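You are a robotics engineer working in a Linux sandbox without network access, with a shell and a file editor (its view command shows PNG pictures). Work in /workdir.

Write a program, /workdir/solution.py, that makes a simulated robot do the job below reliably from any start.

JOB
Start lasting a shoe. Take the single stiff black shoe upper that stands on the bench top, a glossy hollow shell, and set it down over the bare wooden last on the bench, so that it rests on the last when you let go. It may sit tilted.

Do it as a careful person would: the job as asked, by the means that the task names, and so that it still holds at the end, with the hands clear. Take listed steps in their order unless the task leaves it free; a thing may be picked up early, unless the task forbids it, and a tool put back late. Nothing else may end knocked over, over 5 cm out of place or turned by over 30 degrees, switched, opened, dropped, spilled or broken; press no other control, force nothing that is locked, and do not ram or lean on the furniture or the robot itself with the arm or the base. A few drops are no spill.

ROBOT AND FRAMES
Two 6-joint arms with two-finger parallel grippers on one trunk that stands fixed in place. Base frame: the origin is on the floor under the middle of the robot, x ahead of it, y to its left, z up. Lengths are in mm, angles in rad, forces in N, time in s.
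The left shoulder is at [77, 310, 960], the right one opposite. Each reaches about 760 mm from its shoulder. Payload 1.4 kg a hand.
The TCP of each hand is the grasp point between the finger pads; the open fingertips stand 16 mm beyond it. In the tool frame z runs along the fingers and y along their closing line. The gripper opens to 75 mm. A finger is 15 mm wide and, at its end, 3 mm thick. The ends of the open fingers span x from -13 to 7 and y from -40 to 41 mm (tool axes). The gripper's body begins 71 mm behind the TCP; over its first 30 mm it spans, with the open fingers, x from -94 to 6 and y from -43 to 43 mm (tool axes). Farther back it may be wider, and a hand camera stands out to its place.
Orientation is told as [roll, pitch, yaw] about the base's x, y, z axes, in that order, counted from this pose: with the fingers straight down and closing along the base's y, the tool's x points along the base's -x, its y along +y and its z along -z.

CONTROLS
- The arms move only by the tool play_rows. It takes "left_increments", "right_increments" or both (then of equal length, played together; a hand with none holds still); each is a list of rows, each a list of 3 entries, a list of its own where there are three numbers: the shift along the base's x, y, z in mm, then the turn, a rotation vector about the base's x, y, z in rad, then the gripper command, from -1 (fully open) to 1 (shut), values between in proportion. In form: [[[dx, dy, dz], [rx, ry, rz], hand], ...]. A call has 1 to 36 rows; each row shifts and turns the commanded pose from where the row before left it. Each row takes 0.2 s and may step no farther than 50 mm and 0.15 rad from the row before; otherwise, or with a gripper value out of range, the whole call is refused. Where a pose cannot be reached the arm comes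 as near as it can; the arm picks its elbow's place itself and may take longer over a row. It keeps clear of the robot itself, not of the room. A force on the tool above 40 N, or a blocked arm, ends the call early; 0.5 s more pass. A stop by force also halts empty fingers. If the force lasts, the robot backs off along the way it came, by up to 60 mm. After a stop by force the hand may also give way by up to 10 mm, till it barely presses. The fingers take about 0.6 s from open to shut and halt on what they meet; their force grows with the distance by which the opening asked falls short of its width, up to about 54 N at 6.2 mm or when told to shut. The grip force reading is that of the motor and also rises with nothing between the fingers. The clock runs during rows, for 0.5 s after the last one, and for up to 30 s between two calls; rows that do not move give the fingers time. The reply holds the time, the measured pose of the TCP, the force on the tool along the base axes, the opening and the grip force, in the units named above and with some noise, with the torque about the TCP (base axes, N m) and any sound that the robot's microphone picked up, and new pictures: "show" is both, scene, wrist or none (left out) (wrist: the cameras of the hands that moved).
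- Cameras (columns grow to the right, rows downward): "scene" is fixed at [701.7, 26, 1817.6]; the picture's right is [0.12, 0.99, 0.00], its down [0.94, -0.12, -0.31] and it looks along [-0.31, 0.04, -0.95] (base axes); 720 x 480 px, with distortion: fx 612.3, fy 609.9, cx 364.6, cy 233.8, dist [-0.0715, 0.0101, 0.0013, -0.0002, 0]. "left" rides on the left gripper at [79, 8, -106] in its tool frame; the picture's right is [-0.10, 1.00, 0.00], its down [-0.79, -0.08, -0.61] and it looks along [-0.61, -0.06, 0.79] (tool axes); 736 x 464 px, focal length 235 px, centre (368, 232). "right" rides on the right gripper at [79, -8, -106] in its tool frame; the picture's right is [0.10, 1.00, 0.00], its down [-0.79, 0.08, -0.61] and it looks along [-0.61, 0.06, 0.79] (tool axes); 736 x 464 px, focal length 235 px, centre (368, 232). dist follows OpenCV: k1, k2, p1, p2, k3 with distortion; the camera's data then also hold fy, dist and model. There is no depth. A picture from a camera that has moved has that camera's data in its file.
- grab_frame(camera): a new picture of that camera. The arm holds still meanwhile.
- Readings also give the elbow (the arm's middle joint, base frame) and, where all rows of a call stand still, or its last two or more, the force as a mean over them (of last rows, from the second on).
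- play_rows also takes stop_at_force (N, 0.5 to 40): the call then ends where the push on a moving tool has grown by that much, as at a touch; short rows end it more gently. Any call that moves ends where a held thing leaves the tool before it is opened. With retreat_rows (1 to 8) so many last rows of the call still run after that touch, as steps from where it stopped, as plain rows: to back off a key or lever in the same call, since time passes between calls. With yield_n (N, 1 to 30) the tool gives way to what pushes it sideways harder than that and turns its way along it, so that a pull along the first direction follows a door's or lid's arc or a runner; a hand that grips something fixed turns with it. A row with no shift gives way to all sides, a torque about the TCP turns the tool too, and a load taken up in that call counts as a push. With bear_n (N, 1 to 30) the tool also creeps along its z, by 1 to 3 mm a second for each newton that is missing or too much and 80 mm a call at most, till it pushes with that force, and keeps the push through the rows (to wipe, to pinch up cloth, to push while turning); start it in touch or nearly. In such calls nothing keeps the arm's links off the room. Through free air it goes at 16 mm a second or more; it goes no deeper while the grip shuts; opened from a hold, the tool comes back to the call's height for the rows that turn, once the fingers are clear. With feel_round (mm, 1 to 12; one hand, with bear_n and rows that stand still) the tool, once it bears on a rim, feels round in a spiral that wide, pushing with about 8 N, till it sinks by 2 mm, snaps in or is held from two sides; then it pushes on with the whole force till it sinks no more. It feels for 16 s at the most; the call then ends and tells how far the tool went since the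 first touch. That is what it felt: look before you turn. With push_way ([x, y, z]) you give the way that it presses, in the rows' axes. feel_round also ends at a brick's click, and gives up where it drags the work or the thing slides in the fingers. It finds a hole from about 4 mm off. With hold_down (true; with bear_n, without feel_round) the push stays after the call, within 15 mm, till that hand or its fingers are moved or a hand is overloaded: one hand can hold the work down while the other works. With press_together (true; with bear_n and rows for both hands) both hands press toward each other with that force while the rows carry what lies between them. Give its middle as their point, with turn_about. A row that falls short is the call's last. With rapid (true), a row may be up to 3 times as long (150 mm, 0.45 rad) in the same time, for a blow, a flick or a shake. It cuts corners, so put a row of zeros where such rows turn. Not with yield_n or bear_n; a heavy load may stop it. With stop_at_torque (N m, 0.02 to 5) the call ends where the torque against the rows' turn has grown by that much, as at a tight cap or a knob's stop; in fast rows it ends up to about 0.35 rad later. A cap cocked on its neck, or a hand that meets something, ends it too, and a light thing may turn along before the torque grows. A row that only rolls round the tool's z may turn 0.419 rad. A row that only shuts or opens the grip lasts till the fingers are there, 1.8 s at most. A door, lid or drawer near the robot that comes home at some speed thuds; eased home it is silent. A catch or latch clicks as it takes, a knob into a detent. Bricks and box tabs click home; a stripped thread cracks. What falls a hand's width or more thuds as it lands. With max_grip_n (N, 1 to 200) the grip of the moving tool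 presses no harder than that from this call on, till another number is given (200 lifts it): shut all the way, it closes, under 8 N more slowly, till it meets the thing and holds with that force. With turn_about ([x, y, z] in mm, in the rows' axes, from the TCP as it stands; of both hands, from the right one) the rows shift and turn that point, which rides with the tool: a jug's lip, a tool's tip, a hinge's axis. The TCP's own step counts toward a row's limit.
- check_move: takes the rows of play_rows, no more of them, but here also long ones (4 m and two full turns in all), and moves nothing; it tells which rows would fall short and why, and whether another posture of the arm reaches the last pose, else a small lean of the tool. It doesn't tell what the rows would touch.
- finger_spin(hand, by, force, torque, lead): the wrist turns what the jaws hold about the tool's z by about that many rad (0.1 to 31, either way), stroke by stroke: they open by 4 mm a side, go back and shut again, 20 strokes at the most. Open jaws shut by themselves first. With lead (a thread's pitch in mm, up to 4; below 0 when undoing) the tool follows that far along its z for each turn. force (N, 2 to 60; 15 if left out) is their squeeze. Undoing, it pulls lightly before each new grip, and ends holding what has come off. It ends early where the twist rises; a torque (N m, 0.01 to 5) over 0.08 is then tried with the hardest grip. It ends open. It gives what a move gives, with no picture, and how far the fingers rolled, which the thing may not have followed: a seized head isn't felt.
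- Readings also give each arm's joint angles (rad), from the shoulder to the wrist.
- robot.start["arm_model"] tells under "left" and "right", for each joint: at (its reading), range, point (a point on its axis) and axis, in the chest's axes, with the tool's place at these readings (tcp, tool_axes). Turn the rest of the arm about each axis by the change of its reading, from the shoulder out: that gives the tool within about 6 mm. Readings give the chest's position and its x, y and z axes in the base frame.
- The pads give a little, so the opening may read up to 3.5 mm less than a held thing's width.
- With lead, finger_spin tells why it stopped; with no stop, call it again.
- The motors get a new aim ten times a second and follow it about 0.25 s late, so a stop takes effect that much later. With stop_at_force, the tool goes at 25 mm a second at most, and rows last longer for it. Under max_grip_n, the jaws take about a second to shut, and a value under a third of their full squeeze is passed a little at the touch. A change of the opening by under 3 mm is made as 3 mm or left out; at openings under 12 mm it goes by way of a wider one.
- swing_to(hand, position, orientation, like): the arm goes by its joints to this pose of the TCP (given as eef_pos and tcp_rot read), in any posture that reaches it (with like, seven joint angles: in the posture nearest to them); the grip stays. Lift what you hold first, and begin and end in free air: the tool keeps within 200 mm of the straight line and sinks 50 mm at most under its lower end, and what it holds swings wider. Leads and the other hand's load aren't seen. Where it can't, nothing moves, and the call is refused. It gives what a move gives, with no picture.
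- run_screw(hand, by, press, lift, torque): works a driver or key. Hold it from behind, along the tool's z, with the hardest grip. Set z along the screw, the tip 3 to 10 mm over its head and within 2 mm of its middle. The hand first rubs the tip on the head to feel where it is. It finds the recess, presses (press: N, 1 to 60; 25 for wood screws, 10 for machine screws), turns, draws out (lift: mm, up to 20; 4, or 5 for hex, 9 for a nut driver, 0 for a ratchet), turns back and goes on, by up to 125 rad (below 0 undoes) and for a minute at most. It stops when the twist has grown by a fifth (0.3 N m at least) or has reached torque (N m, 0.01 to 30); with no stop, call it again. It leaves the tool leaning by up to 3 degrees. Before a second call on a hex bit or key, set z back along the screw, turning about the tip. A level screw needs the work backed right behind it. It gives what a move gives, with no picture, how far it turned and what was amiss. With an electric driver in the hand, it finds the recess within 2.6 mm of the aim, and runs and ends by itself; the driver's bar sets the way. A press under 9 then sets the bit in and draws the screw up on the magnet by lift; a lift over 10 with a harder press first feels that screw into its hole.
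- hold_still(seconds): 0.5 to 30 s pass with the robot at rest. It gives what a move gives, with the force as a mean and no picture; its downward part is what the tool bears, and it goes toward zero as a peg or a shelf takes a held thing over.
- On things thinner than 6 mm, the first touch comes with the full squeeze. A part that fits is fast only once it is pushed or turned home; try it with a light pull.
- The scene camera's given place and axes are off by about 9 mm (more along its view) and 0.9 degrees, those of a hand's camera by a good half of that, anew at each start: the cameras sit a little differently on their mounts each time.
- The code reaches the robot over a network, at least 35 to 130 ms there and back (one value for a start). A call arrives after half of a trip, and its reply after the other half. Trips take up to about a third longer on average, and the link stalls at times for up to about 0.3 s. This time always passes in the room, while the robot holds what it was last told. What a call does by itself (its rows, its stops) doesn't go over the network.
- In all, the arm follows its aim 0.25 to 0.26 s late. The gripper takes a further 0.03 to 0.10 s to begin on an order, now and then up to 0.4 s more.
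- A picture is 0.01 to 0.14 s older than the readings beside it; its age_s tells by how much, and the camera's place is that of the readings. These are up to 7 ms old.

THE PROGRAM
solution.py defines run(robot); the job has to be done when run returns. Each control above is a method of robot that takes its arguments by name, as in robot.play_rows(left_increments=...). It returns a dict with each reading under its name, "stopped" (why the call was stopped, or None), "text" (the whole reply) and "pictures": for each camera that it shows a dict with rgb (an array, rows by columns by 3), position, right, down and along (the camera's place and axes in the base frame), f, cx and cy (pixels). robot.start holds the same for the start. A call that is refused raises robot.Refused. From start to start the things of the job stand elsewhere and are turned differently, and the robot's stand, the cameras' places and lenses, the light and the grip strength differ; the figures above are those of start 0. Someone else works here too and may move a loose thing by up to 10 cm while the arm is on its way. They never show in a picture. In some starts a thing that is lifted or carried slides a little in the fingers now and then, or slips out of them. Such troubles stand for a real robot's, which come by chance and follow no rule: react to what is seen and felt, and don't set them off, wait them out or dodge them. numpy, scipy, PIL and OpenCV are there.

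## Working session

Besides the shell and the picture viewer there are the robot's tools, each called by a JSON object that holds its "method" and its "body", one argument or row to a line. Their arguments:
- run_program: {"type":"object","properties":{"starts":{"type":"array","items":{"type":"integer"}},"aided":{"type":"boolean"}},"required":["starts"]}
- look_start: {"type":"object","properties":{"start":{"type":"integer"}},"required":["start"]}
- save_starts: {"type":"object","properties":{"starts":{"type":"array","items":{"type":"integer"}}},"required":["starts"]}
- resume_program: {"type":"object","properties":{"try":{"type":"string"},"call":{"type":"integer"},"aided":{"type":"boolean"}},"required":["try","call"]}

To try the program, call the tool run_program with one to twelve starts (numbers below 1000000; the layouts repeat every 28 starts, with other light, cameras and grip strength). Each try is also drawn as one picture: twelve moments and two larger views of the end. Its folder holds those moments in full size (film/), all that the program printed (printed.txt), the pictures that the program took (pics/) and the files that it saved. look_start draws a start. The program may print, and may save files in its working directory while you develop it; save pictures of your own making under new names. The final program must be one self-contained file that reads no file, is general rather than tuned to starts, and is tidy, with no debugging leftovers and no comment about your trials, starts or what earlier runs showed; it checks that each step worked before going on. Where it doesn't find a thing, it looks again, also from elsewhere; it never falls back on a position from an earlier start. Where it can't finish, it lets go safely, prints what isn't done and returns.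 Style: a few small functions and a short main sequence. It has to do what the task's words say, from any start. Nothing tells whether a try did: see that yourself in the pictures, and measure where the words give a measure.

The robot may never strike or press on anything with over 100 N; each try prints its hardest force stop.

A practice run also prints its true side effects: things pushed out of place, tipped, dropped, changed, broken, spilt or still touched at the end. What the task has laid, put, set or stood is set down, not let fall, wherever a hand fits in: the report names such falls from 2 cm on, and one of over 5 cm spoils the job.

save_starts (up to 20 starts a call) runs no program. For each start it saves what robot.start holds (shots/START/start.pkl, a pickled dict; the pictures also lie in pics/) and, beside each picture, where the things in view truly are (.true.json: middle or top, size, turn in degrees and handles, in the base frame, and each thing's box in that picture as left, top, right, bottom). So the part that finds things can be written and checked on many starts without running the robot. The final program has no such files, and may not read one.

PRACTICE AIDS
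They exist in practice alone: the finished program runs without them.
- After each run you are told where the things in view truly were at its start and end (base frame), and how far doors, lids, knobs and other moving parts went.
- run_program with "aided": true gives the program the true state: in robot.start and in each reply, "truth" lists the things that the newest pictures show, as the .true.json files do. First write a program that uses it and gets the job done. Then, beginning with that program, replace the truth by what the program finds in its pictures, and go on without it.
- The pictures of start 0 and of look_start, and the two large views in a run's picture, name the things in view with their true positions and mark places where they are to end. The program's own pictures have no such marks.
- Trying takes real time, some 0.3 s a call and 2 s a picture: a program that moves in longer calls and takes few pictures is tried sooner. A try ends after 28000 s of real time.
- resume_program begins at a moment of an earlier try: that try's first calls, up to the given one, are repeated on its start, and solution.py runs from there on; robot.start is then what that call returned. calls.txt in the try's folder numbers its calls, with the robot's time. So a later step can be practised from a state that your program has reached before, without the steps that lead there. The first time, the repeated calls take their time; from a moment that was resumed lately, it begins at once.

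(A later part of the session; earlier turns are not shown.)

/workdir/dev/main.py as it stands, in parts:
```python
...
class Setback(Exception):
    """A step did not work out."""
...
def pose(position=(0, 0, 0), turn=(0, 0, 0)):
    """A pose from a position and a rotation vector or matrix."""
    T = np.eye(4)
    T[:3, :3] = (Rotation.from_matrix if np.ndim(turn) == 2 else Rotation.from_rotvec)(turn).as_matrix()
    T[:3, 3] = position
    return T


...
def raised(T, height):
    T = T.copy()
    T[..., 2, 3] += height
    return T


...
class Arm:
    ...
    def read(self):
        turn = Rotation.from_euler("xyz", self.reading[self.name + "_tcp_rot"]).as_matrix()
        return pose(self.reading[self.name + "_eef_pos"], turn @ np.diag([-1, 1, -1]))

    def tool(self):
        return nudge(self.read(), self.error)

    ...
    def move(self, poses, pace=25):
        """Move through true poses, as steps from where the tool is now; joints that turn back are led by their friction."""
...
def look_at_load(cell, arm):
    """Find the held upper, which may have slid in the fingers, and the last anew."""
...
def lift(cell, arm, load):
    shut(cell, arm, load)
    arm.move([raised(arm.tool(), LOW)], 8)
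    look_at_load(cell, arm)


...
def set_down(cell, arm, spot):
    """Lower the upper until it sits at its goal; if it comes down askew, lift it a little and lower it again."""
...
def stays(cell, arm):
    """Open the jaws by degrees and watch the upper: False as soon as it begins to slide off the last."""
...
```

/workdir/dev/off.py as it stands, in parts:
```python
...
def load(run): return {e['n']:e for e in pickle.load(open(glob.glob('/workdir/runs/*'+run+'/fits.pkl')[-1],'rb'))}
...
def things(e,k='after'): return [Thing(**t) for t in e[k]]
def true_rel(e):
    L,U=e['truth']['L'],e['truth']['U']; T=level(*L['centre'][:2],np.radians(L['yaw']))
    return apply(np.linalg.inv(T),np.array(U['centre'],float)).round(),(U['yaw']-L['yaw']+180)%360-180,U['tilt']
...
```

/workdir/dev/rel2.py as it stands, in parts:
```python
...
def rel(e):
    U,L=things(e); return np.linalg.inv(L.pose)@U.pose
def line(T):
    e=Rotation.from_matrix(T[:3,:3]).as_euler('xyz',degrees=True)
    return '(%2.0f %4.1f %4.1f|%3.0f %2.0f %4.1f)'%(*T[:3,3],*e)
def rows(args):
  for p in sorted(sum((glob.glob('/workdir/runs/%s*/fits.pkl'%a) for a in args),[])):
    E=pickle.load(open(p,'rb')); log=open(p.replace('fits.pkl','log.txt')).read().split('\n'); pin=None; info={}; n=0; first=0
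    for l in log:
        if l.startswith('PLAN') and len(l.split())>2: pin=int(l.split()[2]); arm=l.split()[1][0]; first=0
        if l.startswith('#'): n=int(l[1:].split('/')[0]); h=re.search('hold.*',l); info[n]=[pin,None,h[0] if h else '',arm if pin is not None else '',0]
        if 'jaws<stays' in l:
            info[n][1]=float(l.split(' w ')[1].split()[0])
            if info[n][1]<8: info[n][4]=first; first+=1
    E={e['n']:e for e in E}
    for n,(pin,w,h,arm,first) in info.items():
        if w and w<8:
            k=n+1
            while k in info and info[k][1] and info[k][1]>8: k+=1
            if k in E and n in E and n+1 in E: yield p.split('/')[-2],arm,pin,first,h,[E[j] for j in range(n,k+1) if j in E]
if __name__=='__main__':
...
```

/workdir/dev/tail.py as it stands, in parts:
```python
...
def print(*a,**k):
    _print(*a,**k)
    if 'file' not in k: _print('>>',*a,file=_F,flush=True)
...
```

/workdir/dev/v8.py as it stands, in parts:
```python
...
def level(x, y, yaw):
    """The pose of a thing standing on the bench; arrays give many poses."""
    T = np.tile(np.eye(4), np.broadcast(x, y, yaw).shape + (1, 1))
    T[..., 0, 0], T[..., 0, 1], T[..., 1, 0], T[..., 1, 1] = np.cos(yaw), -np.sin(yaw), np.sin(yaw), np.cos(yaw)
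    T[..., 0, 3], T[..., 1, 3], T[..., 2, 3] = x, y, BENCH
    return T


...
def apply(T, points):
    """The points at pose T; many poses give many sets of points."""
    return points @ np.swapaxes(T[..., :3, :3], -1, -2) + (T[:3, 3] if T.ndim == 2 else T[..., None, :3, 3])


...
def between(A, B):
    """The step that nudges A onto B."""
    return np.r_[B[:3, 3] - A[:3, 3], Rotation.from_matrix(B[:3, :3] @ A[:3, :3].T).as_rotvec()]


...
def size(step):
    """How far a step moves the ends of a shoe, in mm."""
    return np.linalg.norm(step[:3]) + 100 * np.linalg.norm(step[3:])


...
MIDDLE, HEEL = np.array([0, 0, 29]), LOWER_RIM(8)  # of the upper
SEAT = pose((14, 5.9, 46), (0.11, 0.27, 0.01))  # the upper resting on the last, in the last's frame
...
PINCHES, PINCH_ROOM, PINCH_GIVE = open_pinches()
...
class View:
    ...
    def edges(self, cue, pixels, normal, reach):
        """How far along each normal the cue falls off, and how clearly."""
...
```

```bash
cd /workdir/dev && cat > abs.py <<'EOF'
from off import *
import sys
for run in sys.argv[1].split(','):
    E=load(run); print(run)
    for n in range(int(sys.argv[2]),int(sys.argv[3])+1):
        e=E.get(n)
        if not e or not e['truth']: continue
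        U,L=things(e); tl,tu=e['truth']['L'],e['truth']['U']; T=level(*tl['centre'][:2],np.radians(tl['yaw'])); I=np.linalg.inv(T)
        dl=I@L.pose; du=apply(I@U.pose,MIDDLE)-apply(I,np.array(tu['centre'],float))
        print(n,e['who'][:8],'L',np.round(dl[:3,3],1),np.round(Rotation.from_matrix(dl[:3,:3]).as_euler('xyz',degrees=True),1),'U',np.round(du,1),'dy %.1f'%(dl[1,3]-du[1]),np.round(e['matched'][1]).astype(int))
EOF
python3 abs.py 040_start21 1 21; python3 abs.py 040_start77 11 21
```

```text
040_start21
1 survey L [ 7.6  7.6 -0.1] [ 0.  -0.   0.4] U [ 6.4  8.8 -0.2] dy -1.2 [548 446 601]
2 pick L [ 6.2  3.7 -0.3] [0.1 0.1 0.6] U [6.7 6.1 0.1] dy -2.4 [558 124 629]
3 pick L [ 5.9  3.5 -0.4] [0.1 0.1 0.7] U [7.5 6.9 0.3] dy -3.4 [533   0 584]
4 pick L [ 5.8  3.4 -0.5] [0.1 0.2 0.8] U [8.2 6.3 0.3] dy -2.9 [536   0 627]
5 lift L [ 5.6  3.5 -0.5] [0.1 0.2 0.8] U [9.1 7.7 1.4] dy -4.1 [543   0 612]
6 carry L [ 5.4  3.7 -0.5] [0.1 0.2 0.8] U [ 9.8  6.  -2.2] dy -2.4 [556   0 587]
7 carry L [ 5.2  3.7 -0.5] [0.1 0.2 0.7] U [ 9.1  1.1 -2.5] dy 2.6 [525 127 600]
8 set_down L [ 5.1  3.8 -0.5] [0.1 0.2 0.7] U [ 8.7  1.  -1.9] dy 2.8 [552 169 571]
9 set_down L [ 5.1  4.  -0.5] [0.1 0.2 0.6] U [ 7.9  2.  -0.8] dy 2.0 [520 174 587]
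10 caught L [ 5.   4.1 -0.5] [0.1 0.3 0.7] U [ 5.7  2.2 -0.2] dy 1.9 [552 119 601]
11 caught L [ 4.6  4.  -0.6] [0.1 0.3 0.7] U [6.  1.2 0.2] dy 2.8 [552 141 577]
12 survey L [ 4.2  3.5 -0.8] [0.1 0.3 1. ] U [5.1 2.  0.1] dy 1.5 [526 467 599]
13 pick L [ 3.8  3.5 -0.8] [0.1 0.3 0.9] U [5.8 1.5 0.1] dy 2.0 [534   0 645]
14 pick L [ 3.6  3.5 -0.9] [0.1 0.3 0.9] U [6.1 1.8 0.1] dy 1.7 [548   0 612]
15 pick L [ 3.6  3.6 -1. ] [0.1 0.4 0.9] U [5.4 1.7 0. ] dy 1.8 [537   0 595]
16 lift L [ 3.7  3.3 -1. ] [0.1 0.4 0.8] U [6.2 2.7 0.9] dy 0.6 [567   0 628]
17 carry L [ 3.8  3.4 -1. ] [0.1 0.3 0.8] U [3.7 2.3 1.8] dy 1.1 [387  80 595]
18 carry L [ 3.7  3.9 -1. ] [0.1 0.4 0.7] U [3.6 0.3 0.7] dy 3.6 [  0  50 345]
19 set_down L [ 3.7  4.2 -1. ] [0.  0.4 0.7] U [ 3.1 -0.8 -0.6] dy 5.0 [  0  39 354]
20 set_down L [ 3.6  4.4 -1. ] [0.  0.4 0.8] U [ 3.1 -1.4 -0.9] dy 5.8 [  0  65 275]
21 set_down L [ 3.6  4.7 -1. ] [0.  0.3 0.8] U [ 2.8  0.6 -0.2] dy 4.1 [  0  48 199]
040_start77
11 set_down L [ 8.4  0.2 -0.8] [0.1 0.3 1.4] U [12.4 -0.8  0.1] dy 1.0 [499 205 512]
12 set_down L [ 8.5  0.4 -0.9] [0.1 0.3 1.4] U [12.9 -0.2  1. ] dy 0.6 [495 210 580]
13 set_down L [ 8.5  0.5 -0.9] [0.2 0.3 1.4] U [12.4 -0.9  0.7] dy 1.4 [493 207 579]
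14 caught L [ 8.1  0.7 -0.9] [0.2 0.3 1.3] U [11.4 -1.   0.1] dy 1.7 [502 198 624]
15 caught L [ 8.   0.6 -1. ] [0.2 0.4 1.3] U [12.  -2.6  0.2] dy 3.2 [488 270 606]
16 survey L [ 7.7  0.4 -1.1] [0.2 0.4 1.4] U [10.6 -1.2  0. ] dy 1.6 [485 468 566]
17 pick L [ 7.3  0.2 -1.1] [0.2 0.4 1.6] U [11.3 -1.9  0.1] dy 2.1 [469   0 579]
18 pick L [ 7.1  0.3 -1.2] [0.2 0.4 1.5] U [10.9 -1.2 -0. ] dy 1.6 [492   0 535]
19 pick L [ 7.   0.4 -1.2] [0.2 0.4 1.6] U [10.  -0.6 -0. ] dy 1.0 [493   0 585]
20 lift L [ 7.1  0.6 -1.2] [0.2 0.4 1.6] U [11.4 -0.6  0.4] dy 1.2 [465   0 566]
21 carry L [ 7.1  0.6 -1.2] [0.2 0.4 1.7] U [7.4 2.  2.6] dy -1.3 [352   0 591]
```

```bash
cd /workdir/dev && cat > zstat.py <<'EOF'
from rel2 import *
import collections
D=[]
for name,arm,pin,first,h,Es in rows(['02[5-9]','03','04']):
    T=rel(Es[0]); c=apply(T,MIDDLE); t=true_rel(Es[0])[0] if Es[0]['truth'] else c*np.nan
    if abs(T[0,3]-14)>4 or abs(T[1,3]-6)>6: continue
    side=int(np.sign(PINCHES[pin][1,3])); F=rel(Es[-1]); s=size(between(SEAT,F))
    ok=len(Es)==5 and s<22; lost=s>40 and (apply(F,MIDDLE)[1]*side>8 or apply(F,MIDDLE)[2]<56)
    hold=[float(v) for v in re.findall(r'-?\d+',h)] or [0]*6
    D.append((side,*T[:3,3],*Rotation.from_matrix(T[:3,:3]).as_euler('xyz',degrees=True),*t,first,hold[0],hold[2],things(Es[0])[0].give,ok,lost,pin,int(name[:3])))
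D=np.array(D,float); np.save('D.npy',D); print(len(D),D[:,14].mean(),D[:,15].mean())
def tab(label,v,edges,sel):
    print(label,end=': ')
    for a,b in zip(edges,edges[1:]):
        m=sel&(v>=a)&(v<b); print('[%g,%g) %d/%d/%d'%(a,b,D[m,14].sum(),D[m,15].sum(),m.sum()),end='  ')
    print()
for side in (1,-1):
    s=D[:,0]==side; print('side',side,'ok/lost/all')
    tab('z',D[:,3],[38,44,45,46,47,48,49,55],s); tab('tz',D[:,9],[60,69,70,71,72,73,74,80],s)
    tab('y',D[:,2],[0,3,4,5,6,7,8,9,12],s); tab('x',D[:,1],[10,13,14,15,16,19],s); tab('yaw',D[:,6],[-5,0,1,2,3,6],s)
    tab('holdz',D[:,12],[-30,-7,-4,-1,2,8,40],s); tab('give',D[:,13],[0,.04,.1,.2,.6],s)
EOF
python3 zstat.py
```

```text
328 0.7286585365853658 0.09146341463414634
side 1 ok/lost/all
z: [38,44) 1/0/2  [44,45) 8/0/9  [45,46) 32/2/36  [46,47) 34/4/49  [47,48) 21/5/30  [48,49) 11/2/15  [49,55) 5/0/5  
tz: [60,69) 1/0/5  [69,70) 8/1/9  [70,71) 26/1/33  [71,72) 24/2/33  [72,73) 20/2/22  [73,74) 9/1/10  [74,80) 3/3/6  
y: [0,3) 7/0/10  [3,4) 21/2/30  [4,5) 51/3/56  [5,6) 24/5/31  [6,7) 5/0/8  [7,8) 2/1/7  [8,9) 1/0/1  [9,12) 1/2/3  
x: [10,13) 17/3/25  [13,14) 36/6/49  [14,15) 37/4/46  [15,16) 20/0/24  [16,19) 2/0/2  
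yaw: [-5,0) 0/0/0  [0,1) 12/1/17  [1,2) 51/9/73  [2,3) 47/3/54  [3,6) 2/0/2  
holdz: [-30,-7) 1/0/1  [-7,-4) 8/2/12  [-4,-1) 38/4/45  [-1,2) 37/4/46  [2,8) 22/2/27  [8,40) 6/1/15  
give: [0,0.04) 81/12/105  [0.04,0.1) 23/1/27  [0.1,0.2) 1/0/2  [0.2,0.6) 7/0/12  
side -1 ok/lost/all
z: [38,44) 3/0/7  [44,45) 17/1/27  [45,46) 34/2/44  [46,47) 43/7/57  [47,48) 25/3/36  [48,49) 3/4/9  [49,55) 2/0/2  
tz: [60,69) 14/1/23  [69,70) 13/3/23  [70,71) 18/0/24  [71,72) 27/1/32  [72,73) 15/2/21  [73,74) 8/1/10  [74,80) 6/4/10  
y: [0,3) 0/5/7  [3,4) 3/1/5  [4,5) 7/1/8  [5,6) 18/2/25  [6,7) 52/4/64  [7,8) 32/4/43  [8,9) 10/0/18  [9,12) 5/0/12  
x: [10,13) 16/2/25  [13,14) 37/5/52  [14,15) 47/7/65  [15,16) 24/1/31  [16,19) 3/2/9  
yaw: [-5,0) 6/0/9  [0,1) 69/6/94  [1,2) 52/11/78  [2,3) 0/0/1  [3,6) 0/0/0  
holdz: [-30,-7) 0/0/2  [-7,-4) 10/2/13  [-4,-1) 27/4/37  [-1,2) 56/7/77  [2,8) 27/4/41  [8,40) 7/0/12  
give: [0,0.04) 71/5/90  [0.04,0.1) 47/7/66  [0.1,0.2) 7/1/14  [0.2,0.6) 2/4/12  
```

```bash
cd /workdir/dev && python3 - <<'EOF'
import numpy as np
np.set_printoptions(suppress=True,linewidth=200,precision=1)
D=np.load('D.npy')
print('side x y z roll pitch yaw tx ty tz first hx hz give ok lost pin run')
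for r in D[D[:,15]==1][np.argsort(D[D[:,15]==1][:,0],kind='stable')]: print('%2d (%4.1f %4.1f %4.1f|%4.1f %4.1f %4.1f) t[%3.0f %3.0f %3.0f] #%d h%3.0f %3.0f g%.2f p%d r%d'%(*r[:14],*r[16:]))
# lost rate by true y and true z
A=D[~np.isnan(D[:,8])]
for side in (1,-1):
  print(side)
  for za,zb in ((60,70),(70,72),(72,74),(74,80)):
    print('  tz',za,zb,end=': ')
    for a,b in ((-5,0),(0,2),(2,4),(4,6),(6,8),(8,14)):
        m=(A[:,0]==side)&(A[:,8]>=a)&(A[:,8]<b)&(A[:,9]>=za)&(A[:,9]<zb); print('y%d: %d/%d/%d'%(a,A[m,14].sum(),A[m,15].sum(),m.sum()),end='   ')
    print()
EOF
```

```text
side x y z roll pitch yaw tx ty tz first hx hz give ok lost pin run
-1 (14.6  1.2 47.7| 6.2 14.7  0.7) t[ 23  -3  71] #2 h -2   4 g0.04 p15 r28
-1 (13.4  2.3 47.8| 6.8 15.5  0.5) t[ 21   0  69] #0 h -3   4 g0.05 p18 r28
-1 (14.6  0.3 45.9| 6.8 15.5  1.0) t[ 24  -0  69] #0 h  0  -3 g0.03 p18 r29
-1 (12.7  2.5 44.3| 5.8 15.9  1.9) t[ 26   1  69] #1 h  4   3 g0.28 p13 r29
-1 (14.4  3.4 46.0| 7.3 15.4  1.1) t[ 22   3  67] #1 h  7  -3 g0.32 p13 r29
-1 (16.1  5.4 47.8| 6.4 15.4  1.2) t[ 23   3  75] #0 h -3   1 g0.04 p14 r32
-1 (12.2  7.8 46.2| 6.2 15.6  0.8) t[ 21   2  73] #0 h -2  -0 g0.40 p62 r33
-1 (14.1  6.8 46.4| 6.4 15.4  1.6) t[ 24   3  75] #0 h -5   2 g0.05 p14 r33
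-1 (14.9  6.7 46.1| 6.7 15.4  1.7) t[ 23   2  72] #3 h-20  -6 g0.00 p14 r34
-1 (14.0  4.9 48.4| 6.6 15.7  1.0) t[ 25   2  72] #0 h -2  -2 g0.06 p13 r34
-1 (16.1  6.0 46.0| 6.8 15.4  1.6) t[ 23   3  74] #0 h -5   1 g0.06 p14 r34
-1 (13.7  2.8 48.0| 5.8 15.7  1.2) t[ 20  -0  76] #2 h -4   0 g0.08 p14 r34
-1 (14.5  7.0 46.3| 6.1 15.2  1.9) t[nan nan nan] #0 h -4  -1 g0.04 p14 r35
-1 (13.5  7.2 48.2| 6.6 15.5  1.1) t[nan nan nan] #0 h -9  -5 g0.04 p14 r37
-1 (15.7  8.0 45.2| 6.6 14.6  1.7) t[nan nan nan] #0 h -2   1 g0.39 p62 r37
-1 (14.4  7.8 46.8| 6.4 15.5  1.4) t[nan nan nan] #0 h -4   1 g0.10 p13 r38
-1 (13.6  5.7 48.7| 6.4 15.7  0.7) t[nan nan nan] #0 h -4  -4 g0.01 p13 r38
 1 (12.8 10.1 46.8| 6.5 15.5  0.7) t[ 20   9  72] #0 h -2   0 g0.00 p11 r29
 1 (13.6 11.6 46.8| 5.9 14.9  1.7) t[ 17  10  71] #0 h -1  -7 g0.03 p1 r29
 1 (13.5  5.3 47.9| 6.9 15.8  1.5) t[nan nan nan] #0 h -1   2 g0.02 p12 r30
 1 (14.2  5.3 46.4| 6.3 15.2  1.3) t[nan nan nan] #0 h -5  -4 g0.00 p11 r30
 1 (14.1  5.9 47.8| 6.3 15.4  1.7) t[ 25   7  73] #4 h  4   9 g0.02 p11 r31
 1 (13.5  5.0 46.4| 6.0 15.6  1.6) t[ 27   3  70] #2 h  2   6 g0.04 p12 r31
 1 (14.8  7.4 45.5| 7.5 16.2  2.8) t[ 24   5  69] #0 h -2  -7 g0.01 p0 r32
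 1 (13.5  4.1 47.2| 7.0 15.4  1.2) t[ 24   5  71] #0 h  1  -0 g0.00 p12 r33
 1 (12.8  3.5 47.2| 5.9 15.7  1.0) t[nan nan nan] #0 h  1   1 g0.02 p12 r37
 1 (12.6  3.2 48.2| 6.4 15.8  2.4) t[ 21   5  74] #2 h -6  -1 g0.00 p12 r40
 1 (13.4  4.2 47.8| 6.3 15.8  2.5) t[ 22   8  74] #2 h-17  -4 g0.01 p12 r40
 1 (13.4  4.3 48.2| 6.4 15.6  1.8) t[ 21   6  75] #3 h-22  -2 g0.00 p12 r40
 1 (14.7  5.6 45.4| 6.5 15.7  1.6) t[ 25   8  72] #2 h -8  -2 g0.00 p12 r40
1
  tz 60 70: y-5: 0/0/0   y0: 3/0/5   y2: 3/0/5   y4: 3/1/4   y6: 0/0/0   y8: 0/0/0   
  tz 70 72: y-5: 0/0/3   y0: 13/0/18   y2: 21/1/23   y4: 13/1/16   y6: 3/0/4   y8: 0/1/2   
  tz 72 74: y-5: 3/0/3   y0: 3/0/3   y2: 9/0/9   y4: 12/0/12   y6: 2/1/3   y8: 0/2/2   
  tz 74 80: y-5: 0/0/0   y0: 0/0/0   y2: 2/0/2   y4: 1/1/2   y6: 0/1/1   y8: 0/1/1   
-1
  tz 60 70: y-5: 0/0/0   y0: 1/3/5   y2: 6/1/10   y4: 9/0/11   y6: 11/0/15   y8: 0/0/5   
  tz 70 72: y-5: 0/1/1   y0: 1/0/3   y2: 9/0/9   y4: 26/0/28   y6: 7/0/9   y8: 2/0/6   
  tz 72 74: y-5: 0/0/0   y0: 1/0/2   y2: 9/3/13   y4: 11/0/11   y6: 2/0/4   y8: 0/0/1   
  tz 74 80: y-5: 0/0/0   y0: 0/1/1   y2: 1/3/4   y4: 4/0/4   y6: 1/0/1   y8: 0/0/0   
```

```bash
cd /workdir/dev && cat > exp_press.py <<'EOF'
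def settle(cell, arm, first_load):
    good=0
    for _ in range(7):
        set_down(cell, arm, None)
        height = (np.linalg.inv(cell.last.pose) @ cell.upper.pose)[2, 3]
        arm.move([raised(arm.tool(), min(43 - height, 0))], 4)
        look_at_load(cell, arm)
        ok=stays(cell, arm); good+=ok
        print('REP',ok,file=_F,flush=True)
        load = pose((np.linalg.inv(cell.upper.pose) @ arm.tool())[:3, 3], arm.load[:3, :3])
        d=(np.linalg.inv(first_load) @ load)[:3, 3]
        if d[2] < -7 or ok and (good>=5 or abs(d[0])>14 or d[2]>12):
            return
        cell.trim=0.0
        lift(cell, arm, load)
    raise Setback("the upper does not stay on the last")
ROUNDS=5
EOF
cat main.py tail.py exp_press.py > ../solution.py
python3 - <<'EOF'
s=open('rel2.py').read()
s=s.replace("[E[j] for j in range(n,k+1) if j in E]","[E[j] for j in range(n,k+1) if j in E]+([E[n-1]] if PRE else [])").replace("def rows(args):","PRE=[]\ndef rows(args):")
open('rel2.py','w').write(s)
open('rel3.py','w').write('''from rel2 import *
PRE.append(1)
for name,arm,pin,first,h,Es in rows(sys.argv[1:]):
    P=Es.pop(); T=rel(Es[0])
    print('%6s %s%d/%d %s t[%2.0f %2.0f %2.0f] > %s t[%2.0f %2.0f %2.0f] >%d %s'%(name[9:],arm,pin,first,line(rel(P)),*true_rel(P)[0],line(T),*true_rel(Es[0])[0],len(Es)-1,line(rel(Es[-1]))))
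''')
EOF
```

```text
(no output)
```

{"method": "run_program", "body": {
  "starts": [21,49,77,105,145,229,236,264,252,234,143,141],
  "aided": true
}}

```text
start 21: the program ran to its end; ended at 164 s after 157 calls; force stops 0; side effects: none; picture: runs/041_start21/film.png
truly, at the start (base frame, mm): stiffened upper middle [466.0, 173.0, 829.0], turned -73.0 degrees; right-foot square-toed flat last middle [446.0, -149.0, 839.0], turned 140.0 degrees; bench stove knob middle [650.0, 508.0, 858.0], turned to 0.0 degrees (shut 0.0, open 150.0); lasting margin middle [671.0, -52.0, 901.0], its own corners [[740.0, -13.0, 887.0], [622.0, -28.0, 915.0], [622.0, -81.0, 916.0], [740.0, -80.0, 887.0]], 49% lying open; lasting margin middle [671.0, -198.0, 900.0], its own corners [[740.0, -170.0, 887.0], [622.0, -169.0, 914.0], [622.0, -222.0, 914.0], [740.0, -237.0, 887.0]], 44% lying open
truly, at the end (base frame, mm): stiffened upper middle [406.0, -154.0, 861.0], turned 140.0 degrees; right-foot square-toed flat last middle [446.0, -149.0, 839.0], turned 140.0 degrees
truly, parts that move: bench stove knob turns from 0 (shut) to 150 (open) degrees: 0 at the start, 0 to 0 on the way, 0 at the end; heel tack slides from 0 (shut) to 10 (open) mm: 0 at the start, 0 to 0 on the way, 0 at the end; pincer handle turns from 0 (shut) to 42 (open) degrees: 10 at the start, 10 to 10 on the way, 10 at the end
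Not done: the upper lies askew over the last.

start 49: the program ran to its end; ended at 170 s after 163 calls; force stops 0; side effects: none; picture: runs/041_start49/film.png
truly, at the start (base frame, mm): stiffened upper middle [466.0, 173.0, 829.0], turned -73.0 degrees; right-foot square-toed flat last middle [446.0, -149.0, 839.0], turned 140.0 degrees; lasting margin middle [671.0, -52.0, 901.0], its own corners [[740.0, -13.0, 887.0], [622.0, -28.0, 915.0], [622.0, -81.0, 916.0], [740.0, -81.0, 887.0]], 49% lying open; bench stove knob middle [650.0, 508.0, 858.0], turned to 0.0 degrees (shut 0.0, open 150.0); lasting margin middle [671.0, -198.0, 900.0], its own corners [[740.0, -170.0, 887.0], [622.0, -169.0, 914.0], [622.0, -222.0, 914.0], [740.0, -238.0, 887.0]], 44% lying open
truly, at the end (base frame, mm): stiffened upper middle [424.0, -141.0, 870.0], turned 144.0 degrees; right-foot square-toed flat last middle [446.0, -149.0, 839.0], turned 140.0 degrees
truly, parts that move: bench stove knob turns from 0 (shut) to 150 (open) degrees: 0 at the start, 0 to 0 on the way, 0 at the end; pincer handle turns from 0 (shut) to 42 (open) degrees: 10 at the start, 10 to 10 on the way, 10 at the end
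The upper rests on the last.

start 77: the program ran to its end; ended at 166 s after 182 calls; force stops 0; side effects: none; picture: runs/041_start77/film.png
truly, at the start (base frame, mm): stiffened upper middle [466.0, 173.0, 829.0], turned -73.0 degrees; right-foot square-toed flat last middle [446.0, -149.0, 839.0], turned 140.0 degrees; bench stove knob middle [650.0, 508.0, 858.0], turned to 0.0 degrees (shut 0.0, open 150.0); lasting margin middle [671.0, -52.0, 901.0], its own corners [[740.0, -13.0, 887.0], [622.0, -28.0, 915.0], [622.0, -81.0, 916.0], [740.0, -80.0, 887.0]], 49% lying open; lasting margin middle [671.0, -198.0, 900.0], its own corners [[740.0, -170.0, 887.0], [622.0, -169.0, 914.0], [622.0, -222.0, 914.0], [740.0, -237.0, 887.0]], 44% lying open
truly, at the end (base frame, mm): stiffened upper middle [408.0, -153.0, 861.0], turned 142.0 degrees; right-foot square-toed flat last middle [446.0, -150.0, 839.0], turned 140.0 degrees
truly, parts that move: bench stove knob turns from 0 (shut) to 150 (open) degrees: 0 at the start, 0 to 0 on the way, 0 at the end; pincer handle turns from 0 (shut) to 42 (open) degrees: 10 at the start, 10 to 10 on the way, 10 at the end; heel tack slides from 0 (shut) to 10 (open) mm: 0 at the start, 0 to 0 on the way, 0 at the end
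Not done: the upper lies askew over the last.

start 105: the program ran to its end; ended at 195 s after 224 calls; force stops 0; side effects: none; picture: runs/041_start105/film.png
truly, at the start (base frame, mm): stiffened upper middle [466.0, 173.0, 829.0], turned -73.0 degrees; right-foot square-toed flat last middle [446.0, -149.0, 839.0], turned 140.0 degrees; lasting margin middle [671.0, -52.0, 901.0], its own corners [[740.0, -13.0, 887.0], [622.0, -28.0, 915.0], [622.0, -81.0, 916.0], [740.0, -81.0, 887.0]], 49% lying open; bench stove knob middle [650.0, 508.0, 858.0], turned to 0.0 degrees (shut 0.0, open 150.0); lasting margin middle [671.0, -198.0, 900.0], its own corners [[740.0, -170.0, 887.0], [622.0, -169.0, 914.0], [622.0, -222.0, 914.0], [740.0, -238.0, 887.0]], 44% lying open
truly, at the end (base frame, mm): stiffened upper middle [408.0, -152.0, 861.0], turned 143.0 degrees; right-foot square-toed flat last middle [446.0, -150.0, 839.0], turned 140.0 degrees
truly, parts that move: bench stove knob turns from 0 (shut) to 150 (open) degrees: 0 at the start, 0 to 0 on the way, 0 at the end; pincer handle turns from 0 (shut) to 42 (open) degrees: 10 at the start, 10 to 10 on the way, 10 at the end; heel tack slides from 0 (shut) to 10 (open) mm: 0 at the start, 0 to 0 on the way, 0 at the end
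Not done: the upper lies askew over the last.

start 145: the program ran to its end; ended at 182 s after 221 calls; force stops 0; side effects: none; picture: runs/041_start145/film.png
truly, at the start (base frame, mm): stiffened upper middle [458.0, 269.0, 829.0], turned -176.0 degrees; right-foot square-toed flat last middle [460.0, -139.0, 839.0], turned 73.0 degrees; lasting margin middle [671.0, -2.0, 901.0], its own corners [[740.0, 37.0, 887.0], [622.0, 22.0, 915.0], [622.0, -31.0, 916.0], [740.0, -31.0, 887.0]], 49% lying open; lasting margin middle [671.0, -148.0, 900.0], its own corners [[740.0, -120.0, 887.0], [622.0, -119.0, 914.0], [622.0, -172.0, 914.0], [740.0, -188.0, 887.0]], 44% lying open; bench stove knob middle [650.0, 558.0, 858.0], turned to 0.0 degrees (shut 0.0, open 150.0)
truly, at the end (base frame, mm): stiffened upper middle [462.0, -107.0, 867.0], turned 76.0 degrees; right-foot square-toed flat last middle [460.0, -140.0, 839.0], turned 73.0 degrees
truly, parts that move: bench stove knob turns from 0 (shut) to 150 (open) degrees: 0 at the start, 0 to 0 on the way, 0 at the end; pincer handle turns from 0 (shut) to 42 (open) degrees: 10 at the start, 10 to 10 on the way, 10 at the end
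Not done: the upper lies askew over the last.

start 229: the program ran to its end; ended at 349 s after 386 calls; force stops 0; side effects: none; picture: runs/041_start229/film.png
truly, at the start (base frame, mm): stiffened upper middle [458.0, 269.0, 829.0], turned -176.0 degrees; right-foot square-toed flat last middle [461.0, -139.0, 839.0], turned 73.0 degrees; lasting margin middle [671.0, -148.0, 900.0], its own corners [[740.0, -120.0, 887.0], [622.0, -119.0, 914.0], [622.0, -172.0, 914.0], [740.0, -187.0, 887.0]], 44% lying open; pincer handle middle [730.0, -285.0, 809.0], turned to 10.0 degrees (shut 0.0, open 42.0); pincers middle [728.0, -306.0, 809.0], turned 9.0 degrees; shoe on its last middle [740.0, -149.0, 853.0], turned 180.0 degrees; lasting margin middle [671.0, -2.0, 901.0], its own corners [[740.0, 37.0, 887.0], [622.0, 22.0, 915.0], [622.0, -31.0, 916.0], [740.0, -30.0, 887.0]], 49% lying open; shoe hammer middle [775.0, -424.0, 814.0], turned -7.0 degrees; flat file middle [768.0, -527.0, 807.0], turned 4.0 degrees; bench stove knob middle [650.0, 558.0, 858.0], turned to 0.0 degrees (shut 0.0, open 150.0); glue tin middle [680.0, -640.0, 837.0], turned -80.0 degrees
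truly, at the end (base frame, mm): stiffened upper middle [464.0, -110.0, 867.0], turned 76.0 degrees; right-foot square-toed flat last middle [460.0, -140.0, 839.0], turned 73.0 degrees
truly, parts that move: pincer handle turns from 0 (shut) to 42 (open) degrees: 10 at the start, 10 to 10 on the way, 10 at the end; bench stove knob turns from 0 (shut) to 150 (open) degrees: 0 at the start, 0 to 0 on the way, 0 at the end
Setback: the upper was not found
Setback: the upper has come along with the hand
The upper rests on the last.

start 236: the program ran to its end; ended at 274 s after 329 calls; force stops 0; side effects: none; picture: runs/041_start236/film.png
truly, at the start (base frame, mm): stiffened upper middle [553.0, 145.0, 829.0], turned 77.0 degrees; right-foot square-toed flat last middle [518.0, -128.0, 839.0], turned 103.0 degrees
truly, at the end (base frame, mm): stiffened upper middle [507.0, -107.0, 870.0], turned 104.0 degrees; right-foot square-toed flat last middle [518.0, -128.0, 839.0], turned 103.0 degrees
truly, parts that move: bench stove knob turns from 0 (shut) to 150 (open) degrees: 0 at the start, 0 to 0 on the way, 0 at the end; pincer handle turns from 0 (shut) to 42 (open) degrees: 10 at the start, 10 to 10 on the way, 10 at the end; heel tack slides from 0 (shut) to 10 (open) mm: 0 at the start, 0 to 0 on the way, 0 at the end
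The upper rests on the last.

start 264: the program ran to its end; ended at 246 s after 287 calls; force stops 0; side effects: none; picture: runs/041_start264/film.png
truly, at the start (base frame, mm): stiffened upper middle [553.0, 145.0, 829.0], turned 77.0 degrees; right-foot square-toed flat last middle [518.0, -128.0, 839.0], turned 103.0 degrees
truly, at the end (base frame, mm): stiffened upper middle [509.0, -104.0, 869.0], turned 103.0 degrees; right-foot square-toed flat last middle [518.0, -128.0, 839.0], turned 103.0 degrees
truly, parts that move: bench stove knob turns from 0 (shut) to 150 (open) degrees: 0 at the start, 0 to 0 on the way, 0 at the end; pincer handle turns from 0 (shut) to 42 (open) degrees: 10 at the start, 10 to 10 on the way, 10 at the end
The upper rests on the last.

start 252: the program ran to its end; ended at 224 s after 290 calls; force stops 0; side effects: none; picture: runs/041_start252/film.png
truly, at the start (base frame, mm): stiffened upper middle [503.0, 181.0, 829.0], turned 149.0 degrees; right-foot square-toed flat last middle [458.0, -217.0, 839.0], turned 107.0 degrees
truly, at the end (base frame, mm): stiffened upper middle [449.0, -194.0, 869.0], turned 108.0 degrees; right-foot square-toed flat last middle [458.0, -218.0, 839.0], turned 106.0 degrees
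truly, parts that move: bench stove knob turns from 0 (shut) to 150 (open) degrees: 0 at the start, 0 to 0 on the way, 0 at the end; pincer handle turns from 0 (shut) to 42 (open) degrees: 10 at the start, 10 to 10 on the way, 10 at the end
The upper rests on the last.

start 234: the program ran to its end; ended at 206 s after 285 calls; force stops 0; side effects: none; picture: runs/041_start234/film.png
truly, at the start (base frame, mm): stiffened upper middle [499.0, 238.0, 829.0], turned -120.0 degrees; right-foot square-toed flat last middle [471.0, -174.0, 839.0], turned 129.0 degrees
truly, at the end (base frame, mm): stiffened upper middle [453.0, -163.0, 870.0], turned 130.0 degrees; right-foot square-toed flat last middle [472.0, -175.0, 839.0], turned 128.0 degrees
truly, parts that move: bench stove knob turns from 0 (shut) to 150 (open) degrees: 0 at the start, 0 to 0 on the way, 0 at the end; pincer handle turns from 0 (shut) to 42 (open) degrees: 10 at the start, 10 to 10 on the way, 10 at the end
The upper rests on the last.

start 143: the program ran to its end; ended at 268 s after 330 calls; force stops 0; side effects: none; picture: runs/041_start143/film.png
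truly, at the start (base frame, mm): stiffened upper middle [530.0, 177.0, 829.0], turned 114.0 degrees; right-foot square-toed flat last middle [546.0, -48.0, 839.0], turned -178.0 degrees
truly, at the end (base frame, mm): stiffened upper middle [520.0, -55.0, 869.0], turned -175.0 degrees; right-foot square-toed flat last middle [546.0, -48.0, 839.0], turned -178.0 degrees
truly, parts that move: bench stove knob turns from 0 (shut) to 150 (open) degrees: 0 at the start, 0 to 0 on the way, 0 at the end; pincer handle turns from 0 (shut) to 42 (open) degrees: 10 at the start, 10 to 10 on the way, 10 at the end
The upper rests on the last.

start 141: the program ran to its end; ended at 290 s after 314 calls; force stops 0; side effects: none; picture: runs/041_start141/film.png
truly, at the start (base frame, mm): stiffened upper middle [547.0, 130.0, 829.0], turned 58.0 degrees; right-foot square-toed flat last middle [563.0, -179.0, 839.0], turned -112.0 degrees
truly, at the end (base frame, mm): stiffened upper middle [562.0, -203.0, 869.0], turned -107.0 degrees; right-foot square-toed flat last middle [564.0, -179.0, 839.0], turned -111.0 degrees
truly, parts that move: pincer handle turns from 0 (shut) to 42 (open) degrees: 10 at the start, 10 to 10 on the way, 10 at the end; bench stove knob turns from 0 (shut) to 150 (open) degrees: 0 at the start, 0 to 0 on the way, 0 at the end
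The upper rests on the last.
```

```bash
cd /workdir/dev && python3 rel3.py 041
```

```text
   105 l12/0 (14  3.8 46.6|  7 15  1.8) t[22  3 72] > (12  4.2 46.4|  7 16  1.7) t[22  4 72] >4 (13  4.2 43.9|  6 16  1.5)
   105 l12/1 (13  3.5 45.2|  6 16  2.0) t[23  4 71] > (13  2.9 43.8|  6 16  1.8) t[23  4 70] >4 (13  2.8 43.4|  8 16  1.9)
   105 l12/2 (14  4.7 46.0|  7 16  1.9) t[23  5 73] > (14  4.8 44.1|  7 16  2.0) t[23  5 71] >1 (17 10.2 38.0|-20 18  1.1)
   141 r12/0 (14  4.7 48.0|  7 15  1.8) t[24  3 73] > (14  5.3 44.7|  7 15  1.6) t[23  4 70] >4 (14  3.9 44.4|  6 16  0.4)
   141 r12/1 (15  4.1 46.5|  7 15  2.4) t[23  4 72] > (15  4.0 43.8|  7 15  2.5) t[23  4 69] >4 (17  3.5 44.1|  1 16  0.8)
   141 r12/2 (15  3.8 44.3|  6 16  1.5) t[23  5 69] > (15  3.9 44.4|  6 16  1.3) t[23  5 69] >4 (16  3.2 44.7|  1 16  0.0)
   143 l12/0 (12  3.2 47.2|  6 16  2.3) t[23  4 72] > (12  4.0 44.7|  6 15  2.3) t[23  4 69] >4 (12  4.4 45.8|  8 15  2.3)
   143 l12/1 (13  5.3 45.6|  6 15  1.6) t[23  6 70] > (13  5.8 45.4|  6 15  1.6) t[23  6 70] >4 (12  6.5 45.9|  5 15  0.9)
   143 l12/2 (13  3.6 46.4|  6 15  2.4) t[23  4 71] > (13  3.9 44.5|  6 15  2.3) t[23  5 69] >4 (13  4.4 45.6|  6 15  2.0)
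   143 l12/3 (15  4.8 44.9|  6 15  1.4) t[26  6 70] > (14  5.2 44.4|  6 15  1.4) t[25  6 69] >4 (14  5.7 44.7|  6 16  0.8)
   143 l12/4 (15  4.8 45.4|  6 15  2.0) t[26  6 70] > (14  4.7 44.9|  6 15  1.5) t[26  6 69] >4 (14  5.1 44.6|  6 16  1.1)
   145 l15/0 (15  7.9 45.3|  6 15  0.4) t[22  3 72] > (15  7.9 44.5|  6 15  0.7) t[22  3 71] >4 (15  6.2 44.9|  9 17  0.9)
   145 l15/1 (14  8.2 46.2|  6 15  0.4) t[22  4 70] > (14  6.8 46.1|  6 16  0.2) t[21  2 70] >4 (13  5.1 46.9|  9 17 -0.2)
   145 l15/2 (13  8.2 45.7|  7 15  1.6) t[22  5 69] > (12  7.0 45.3|  6 16  0.9) t[21  4 68] >2 (15  6.4 47.1| -6 16  0.7)
   145 l15/3 (16  6.5 46.4|  7 15  2.2) t[23  5 69] > (16  5.9 42.8|  7 15  1.2) t[23  4 65] >4 (24  5.7 44.1|  0 18  1.6)
    21 l12/0 (14  6.0 49.5|  6 16  1.8) t[22  8 75] > (14  5.8 43.8|  6 16  1.5) t[23  9 70] >1 (15  9.3 38.4|-22 17  0.0)
   229 l15/0 (15  7.4 48.6|  6 16  0.4) t[23  4 74] > (15  6.5 44.6|  6 16 -0.3) t[22  3 69] >4 (16  5.1 46.1| 10 17 -0.6)
   229 l15/1 (15  7.5 46.2|  7 15  1.3) t[21  6 70] > (15  5.5 45.7|  7 15  1.8) t[21  4 69] >2 (18  4.9 46.4| -4 16  0.8)
   229 l15/2 (13  6.1 46.6|  7 16  0.1) t[19  6 69] > (14  7.3 41.3|  7 15  1.2) t[19  6 63] >2 (23  9.0 42.5| -3 18  1.4)
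   229 l15/3 (15  8.4 45.1|  7 15  1.1) t[23  8 70] > (14  7.5 41.5|  7 15  1.3) t[22  8 66] >1 (14 -6.8 42.3| 24 13 -0.6)
   229 l17/0 (16  7.4 45.9|  7 16  0.6) t[23  7 71] > (15  7.2 44.7|  7 16  0.5) t[23  6 70] >3 (17  7.4 43.7| -6 17  0.3)
   229 l17/1 (14  7.5 48.1|  7 15  1.7) t[20  7 73] > (14  7.6 43.9|  7 15  1.7) t[20  7 69] >4 (21  4.8 42.2|  6 18  1.1)
   234 l13/0 (15  7.0 45.8|  6 15  0.4) t[24  5 70] > (14  6.9 44.5|  6 16  0.3) t[23  5 69] >4 (15  6.2 45.9|  8 17  0.2)
   234 l13/1 (14  5.6 47.9|  7 16  1.0) t[24  4 72] > (14  5.4 46.0|  7 15  1.0) t[23  3 70] >4 (15  3.5 45.9| 10 16  0.8)
   234 l13/2 (14  7.2 46.6|  7 16  1.0) t[23  6 70] > (13  6.8 44.9|  7 16  0.8) t[21  6 69] >4 (14  6.5 46.8|  6 16  0.9)
   234 l13/3 (14  6.4 47.0|  7 15  1.1) t[23  5 70] > (13  6.0 45.0|  7 16  1.3) t[22  4 69] >4 (15  4.4 46.6|  9 16  0.5)
   234 l13/4 (14  7.9 47.4|  7 15  0.9) t[23  6 71] > (12  8.0 46.0|  7 16  0.9) t[21  6 69] >4 (12  7.1 47.5|  4 16  0.7)
   236 l14/0 (12  6.7 51.3|  6 16  0.6) t[21  4 79] > (13  7.1 42.9|  6 16  0.8) t[21  4 70] >4 (13  5.1 43.4|  9 15 -0.7)
   236 l14/1 (15  7.7 45.2|  7 15  0.7) t[22  9 72] > (14  7.3 44.3|  7 15  0.9) t[21  8 71] >2 (13  5.2 43.3| -8 15  0.2)
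   236 l14/2 (15  7.9 46.1|  7 15  2.6) t[23  6 74] > (14  7.3 44.4|  7 15  2.7) t[22  5 71] >4 (16  5.4 44.6|  4 16  1.7)
   236 l14/3 (15  8.2 44.5|  7 15  1.3) t[22  7 71] > (15  8.3 42.9|  6 15  1.3) t[23  7 69] >3 (17  7.2 43.4| -8 16  0.5)
   236 l14/4 (15  8.5 45.7|  7 15  1.9) t[22  6 71] > (14  8.4 44.1|  7 15  1.6) t[22  6 69] >4 (16  5.9 44.9|  7 16  0.7)
   252 l13/0 (14  7.7 46.7|  7 15  1.3) t[24  4 72] > (14  6.9 45.0|  6 16  1.3) t[24  4 70] >4 (15  6.9 46.7|  8 16  0.6)
   252 l13/1 (13  9.0 51.5|  7 16  0.4) t[23  4 74] > (13  8.7 44.9|  7 16  0.1) t[23  4 67] >4 (15  8.1 48.0|  7 16 -0.3)
   252 l13/2 (15  6.2 47.8|  7 15  1.2) t[24  4 69] > (14  5.6 46.4|  7 16  1.1) t[23  3 68] >4 (16  4.9 48.5|  9 16  0.2)
   252 l13/3 (14  7.4 48.0|  6 16  0.7) t[23  5 69] > (13  7.3 46.7|  6 16  0.6) t[23  4 67] >4 (15  6.9 49.1|  7 16  0.2)
   252 l13/4 (15  6.6 47.6|  7 16  0.8) t[24  4 68] > (14  6.2 45.8|  7 16  0.6) t[24  3 66] >4 (17  5.4 48.8|  8 16  0.6)
   264 l13/0 (15  6.8 44.3|  6 16  1.0) t[26  4 71] > (16  6.7 44.3|  6 16  0.9) t[25  3 71] >4 (16  6.1 42.4| 10 17  2.0)
   264 l13/1 (14  7.2 46.3|  7 16  1.2) t[24  4 73] > (14  7.9 43.2|  7 16  1.4) t[24  4 69] >4 (15  7.2 43.4| 10 16  1.2)
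   264 l13/2 (13  9.3 46.4|  7 16 -0.5) t[23  6 73] > (12  9.4 44.0|  7 16 -0.2) t[23  6 70] >1 (13  8.9 43.9|  7 16 -0.5)
   264 l13/3 (12  6.1 48.4|  6 17 -1.0) t[23  4 74] > (14  7.2 43.0|  7 17 -1.1) t[25  5 69] >4 (16  7.9 43.7| 10 16 -0.7)
    49 l12/0 (14  3.3 46.7|  6 16  2.0) t[22  4 74] > (13  3.3 45.3|  6 16  2.2) t[22  4 72] >4 (13  3.5 43.2| -2 16  1.8)
    77 l12/0 (14  4.9 47.4|  6 16  1.7) t[23  6 73] > (14  4.3 44.4|  6 16  1.8) t[23  6 70] >1 (14  3.7 43.6| -4 16  2.5)
    77 l12/1 (14  4.2 46.1|  6 16  2.0) t[23  6 73] > (13  3.6 43.9|  6 16  2.0) t[23  6 70] >1 (16  8.2 38.2|-24 18  0.4)
```

```bash
cd /workdir/dev && cat > exp_keep.py <<'EOF'
_KEEP[0]=True
def _save(cell): pass
class _Done(Exception): pass
def settle(cell, arm, first_load):
    set_down(cell, arm, None)
    height = (np.linalg.inv(cell.last.pose) @ cell.upper.pose)[2, 3]
    arm.move([raised(arm.tool(), min(43.5 - height, 0))], 4)
    look_at_load(cell, arm)
    print('REP',stays(cell, arm),file=_F,flush=True)
    raise _Done('')
EOF
cat main.py tail.py exp_keep.py > ../solution.py
```

```text
(no output)
```

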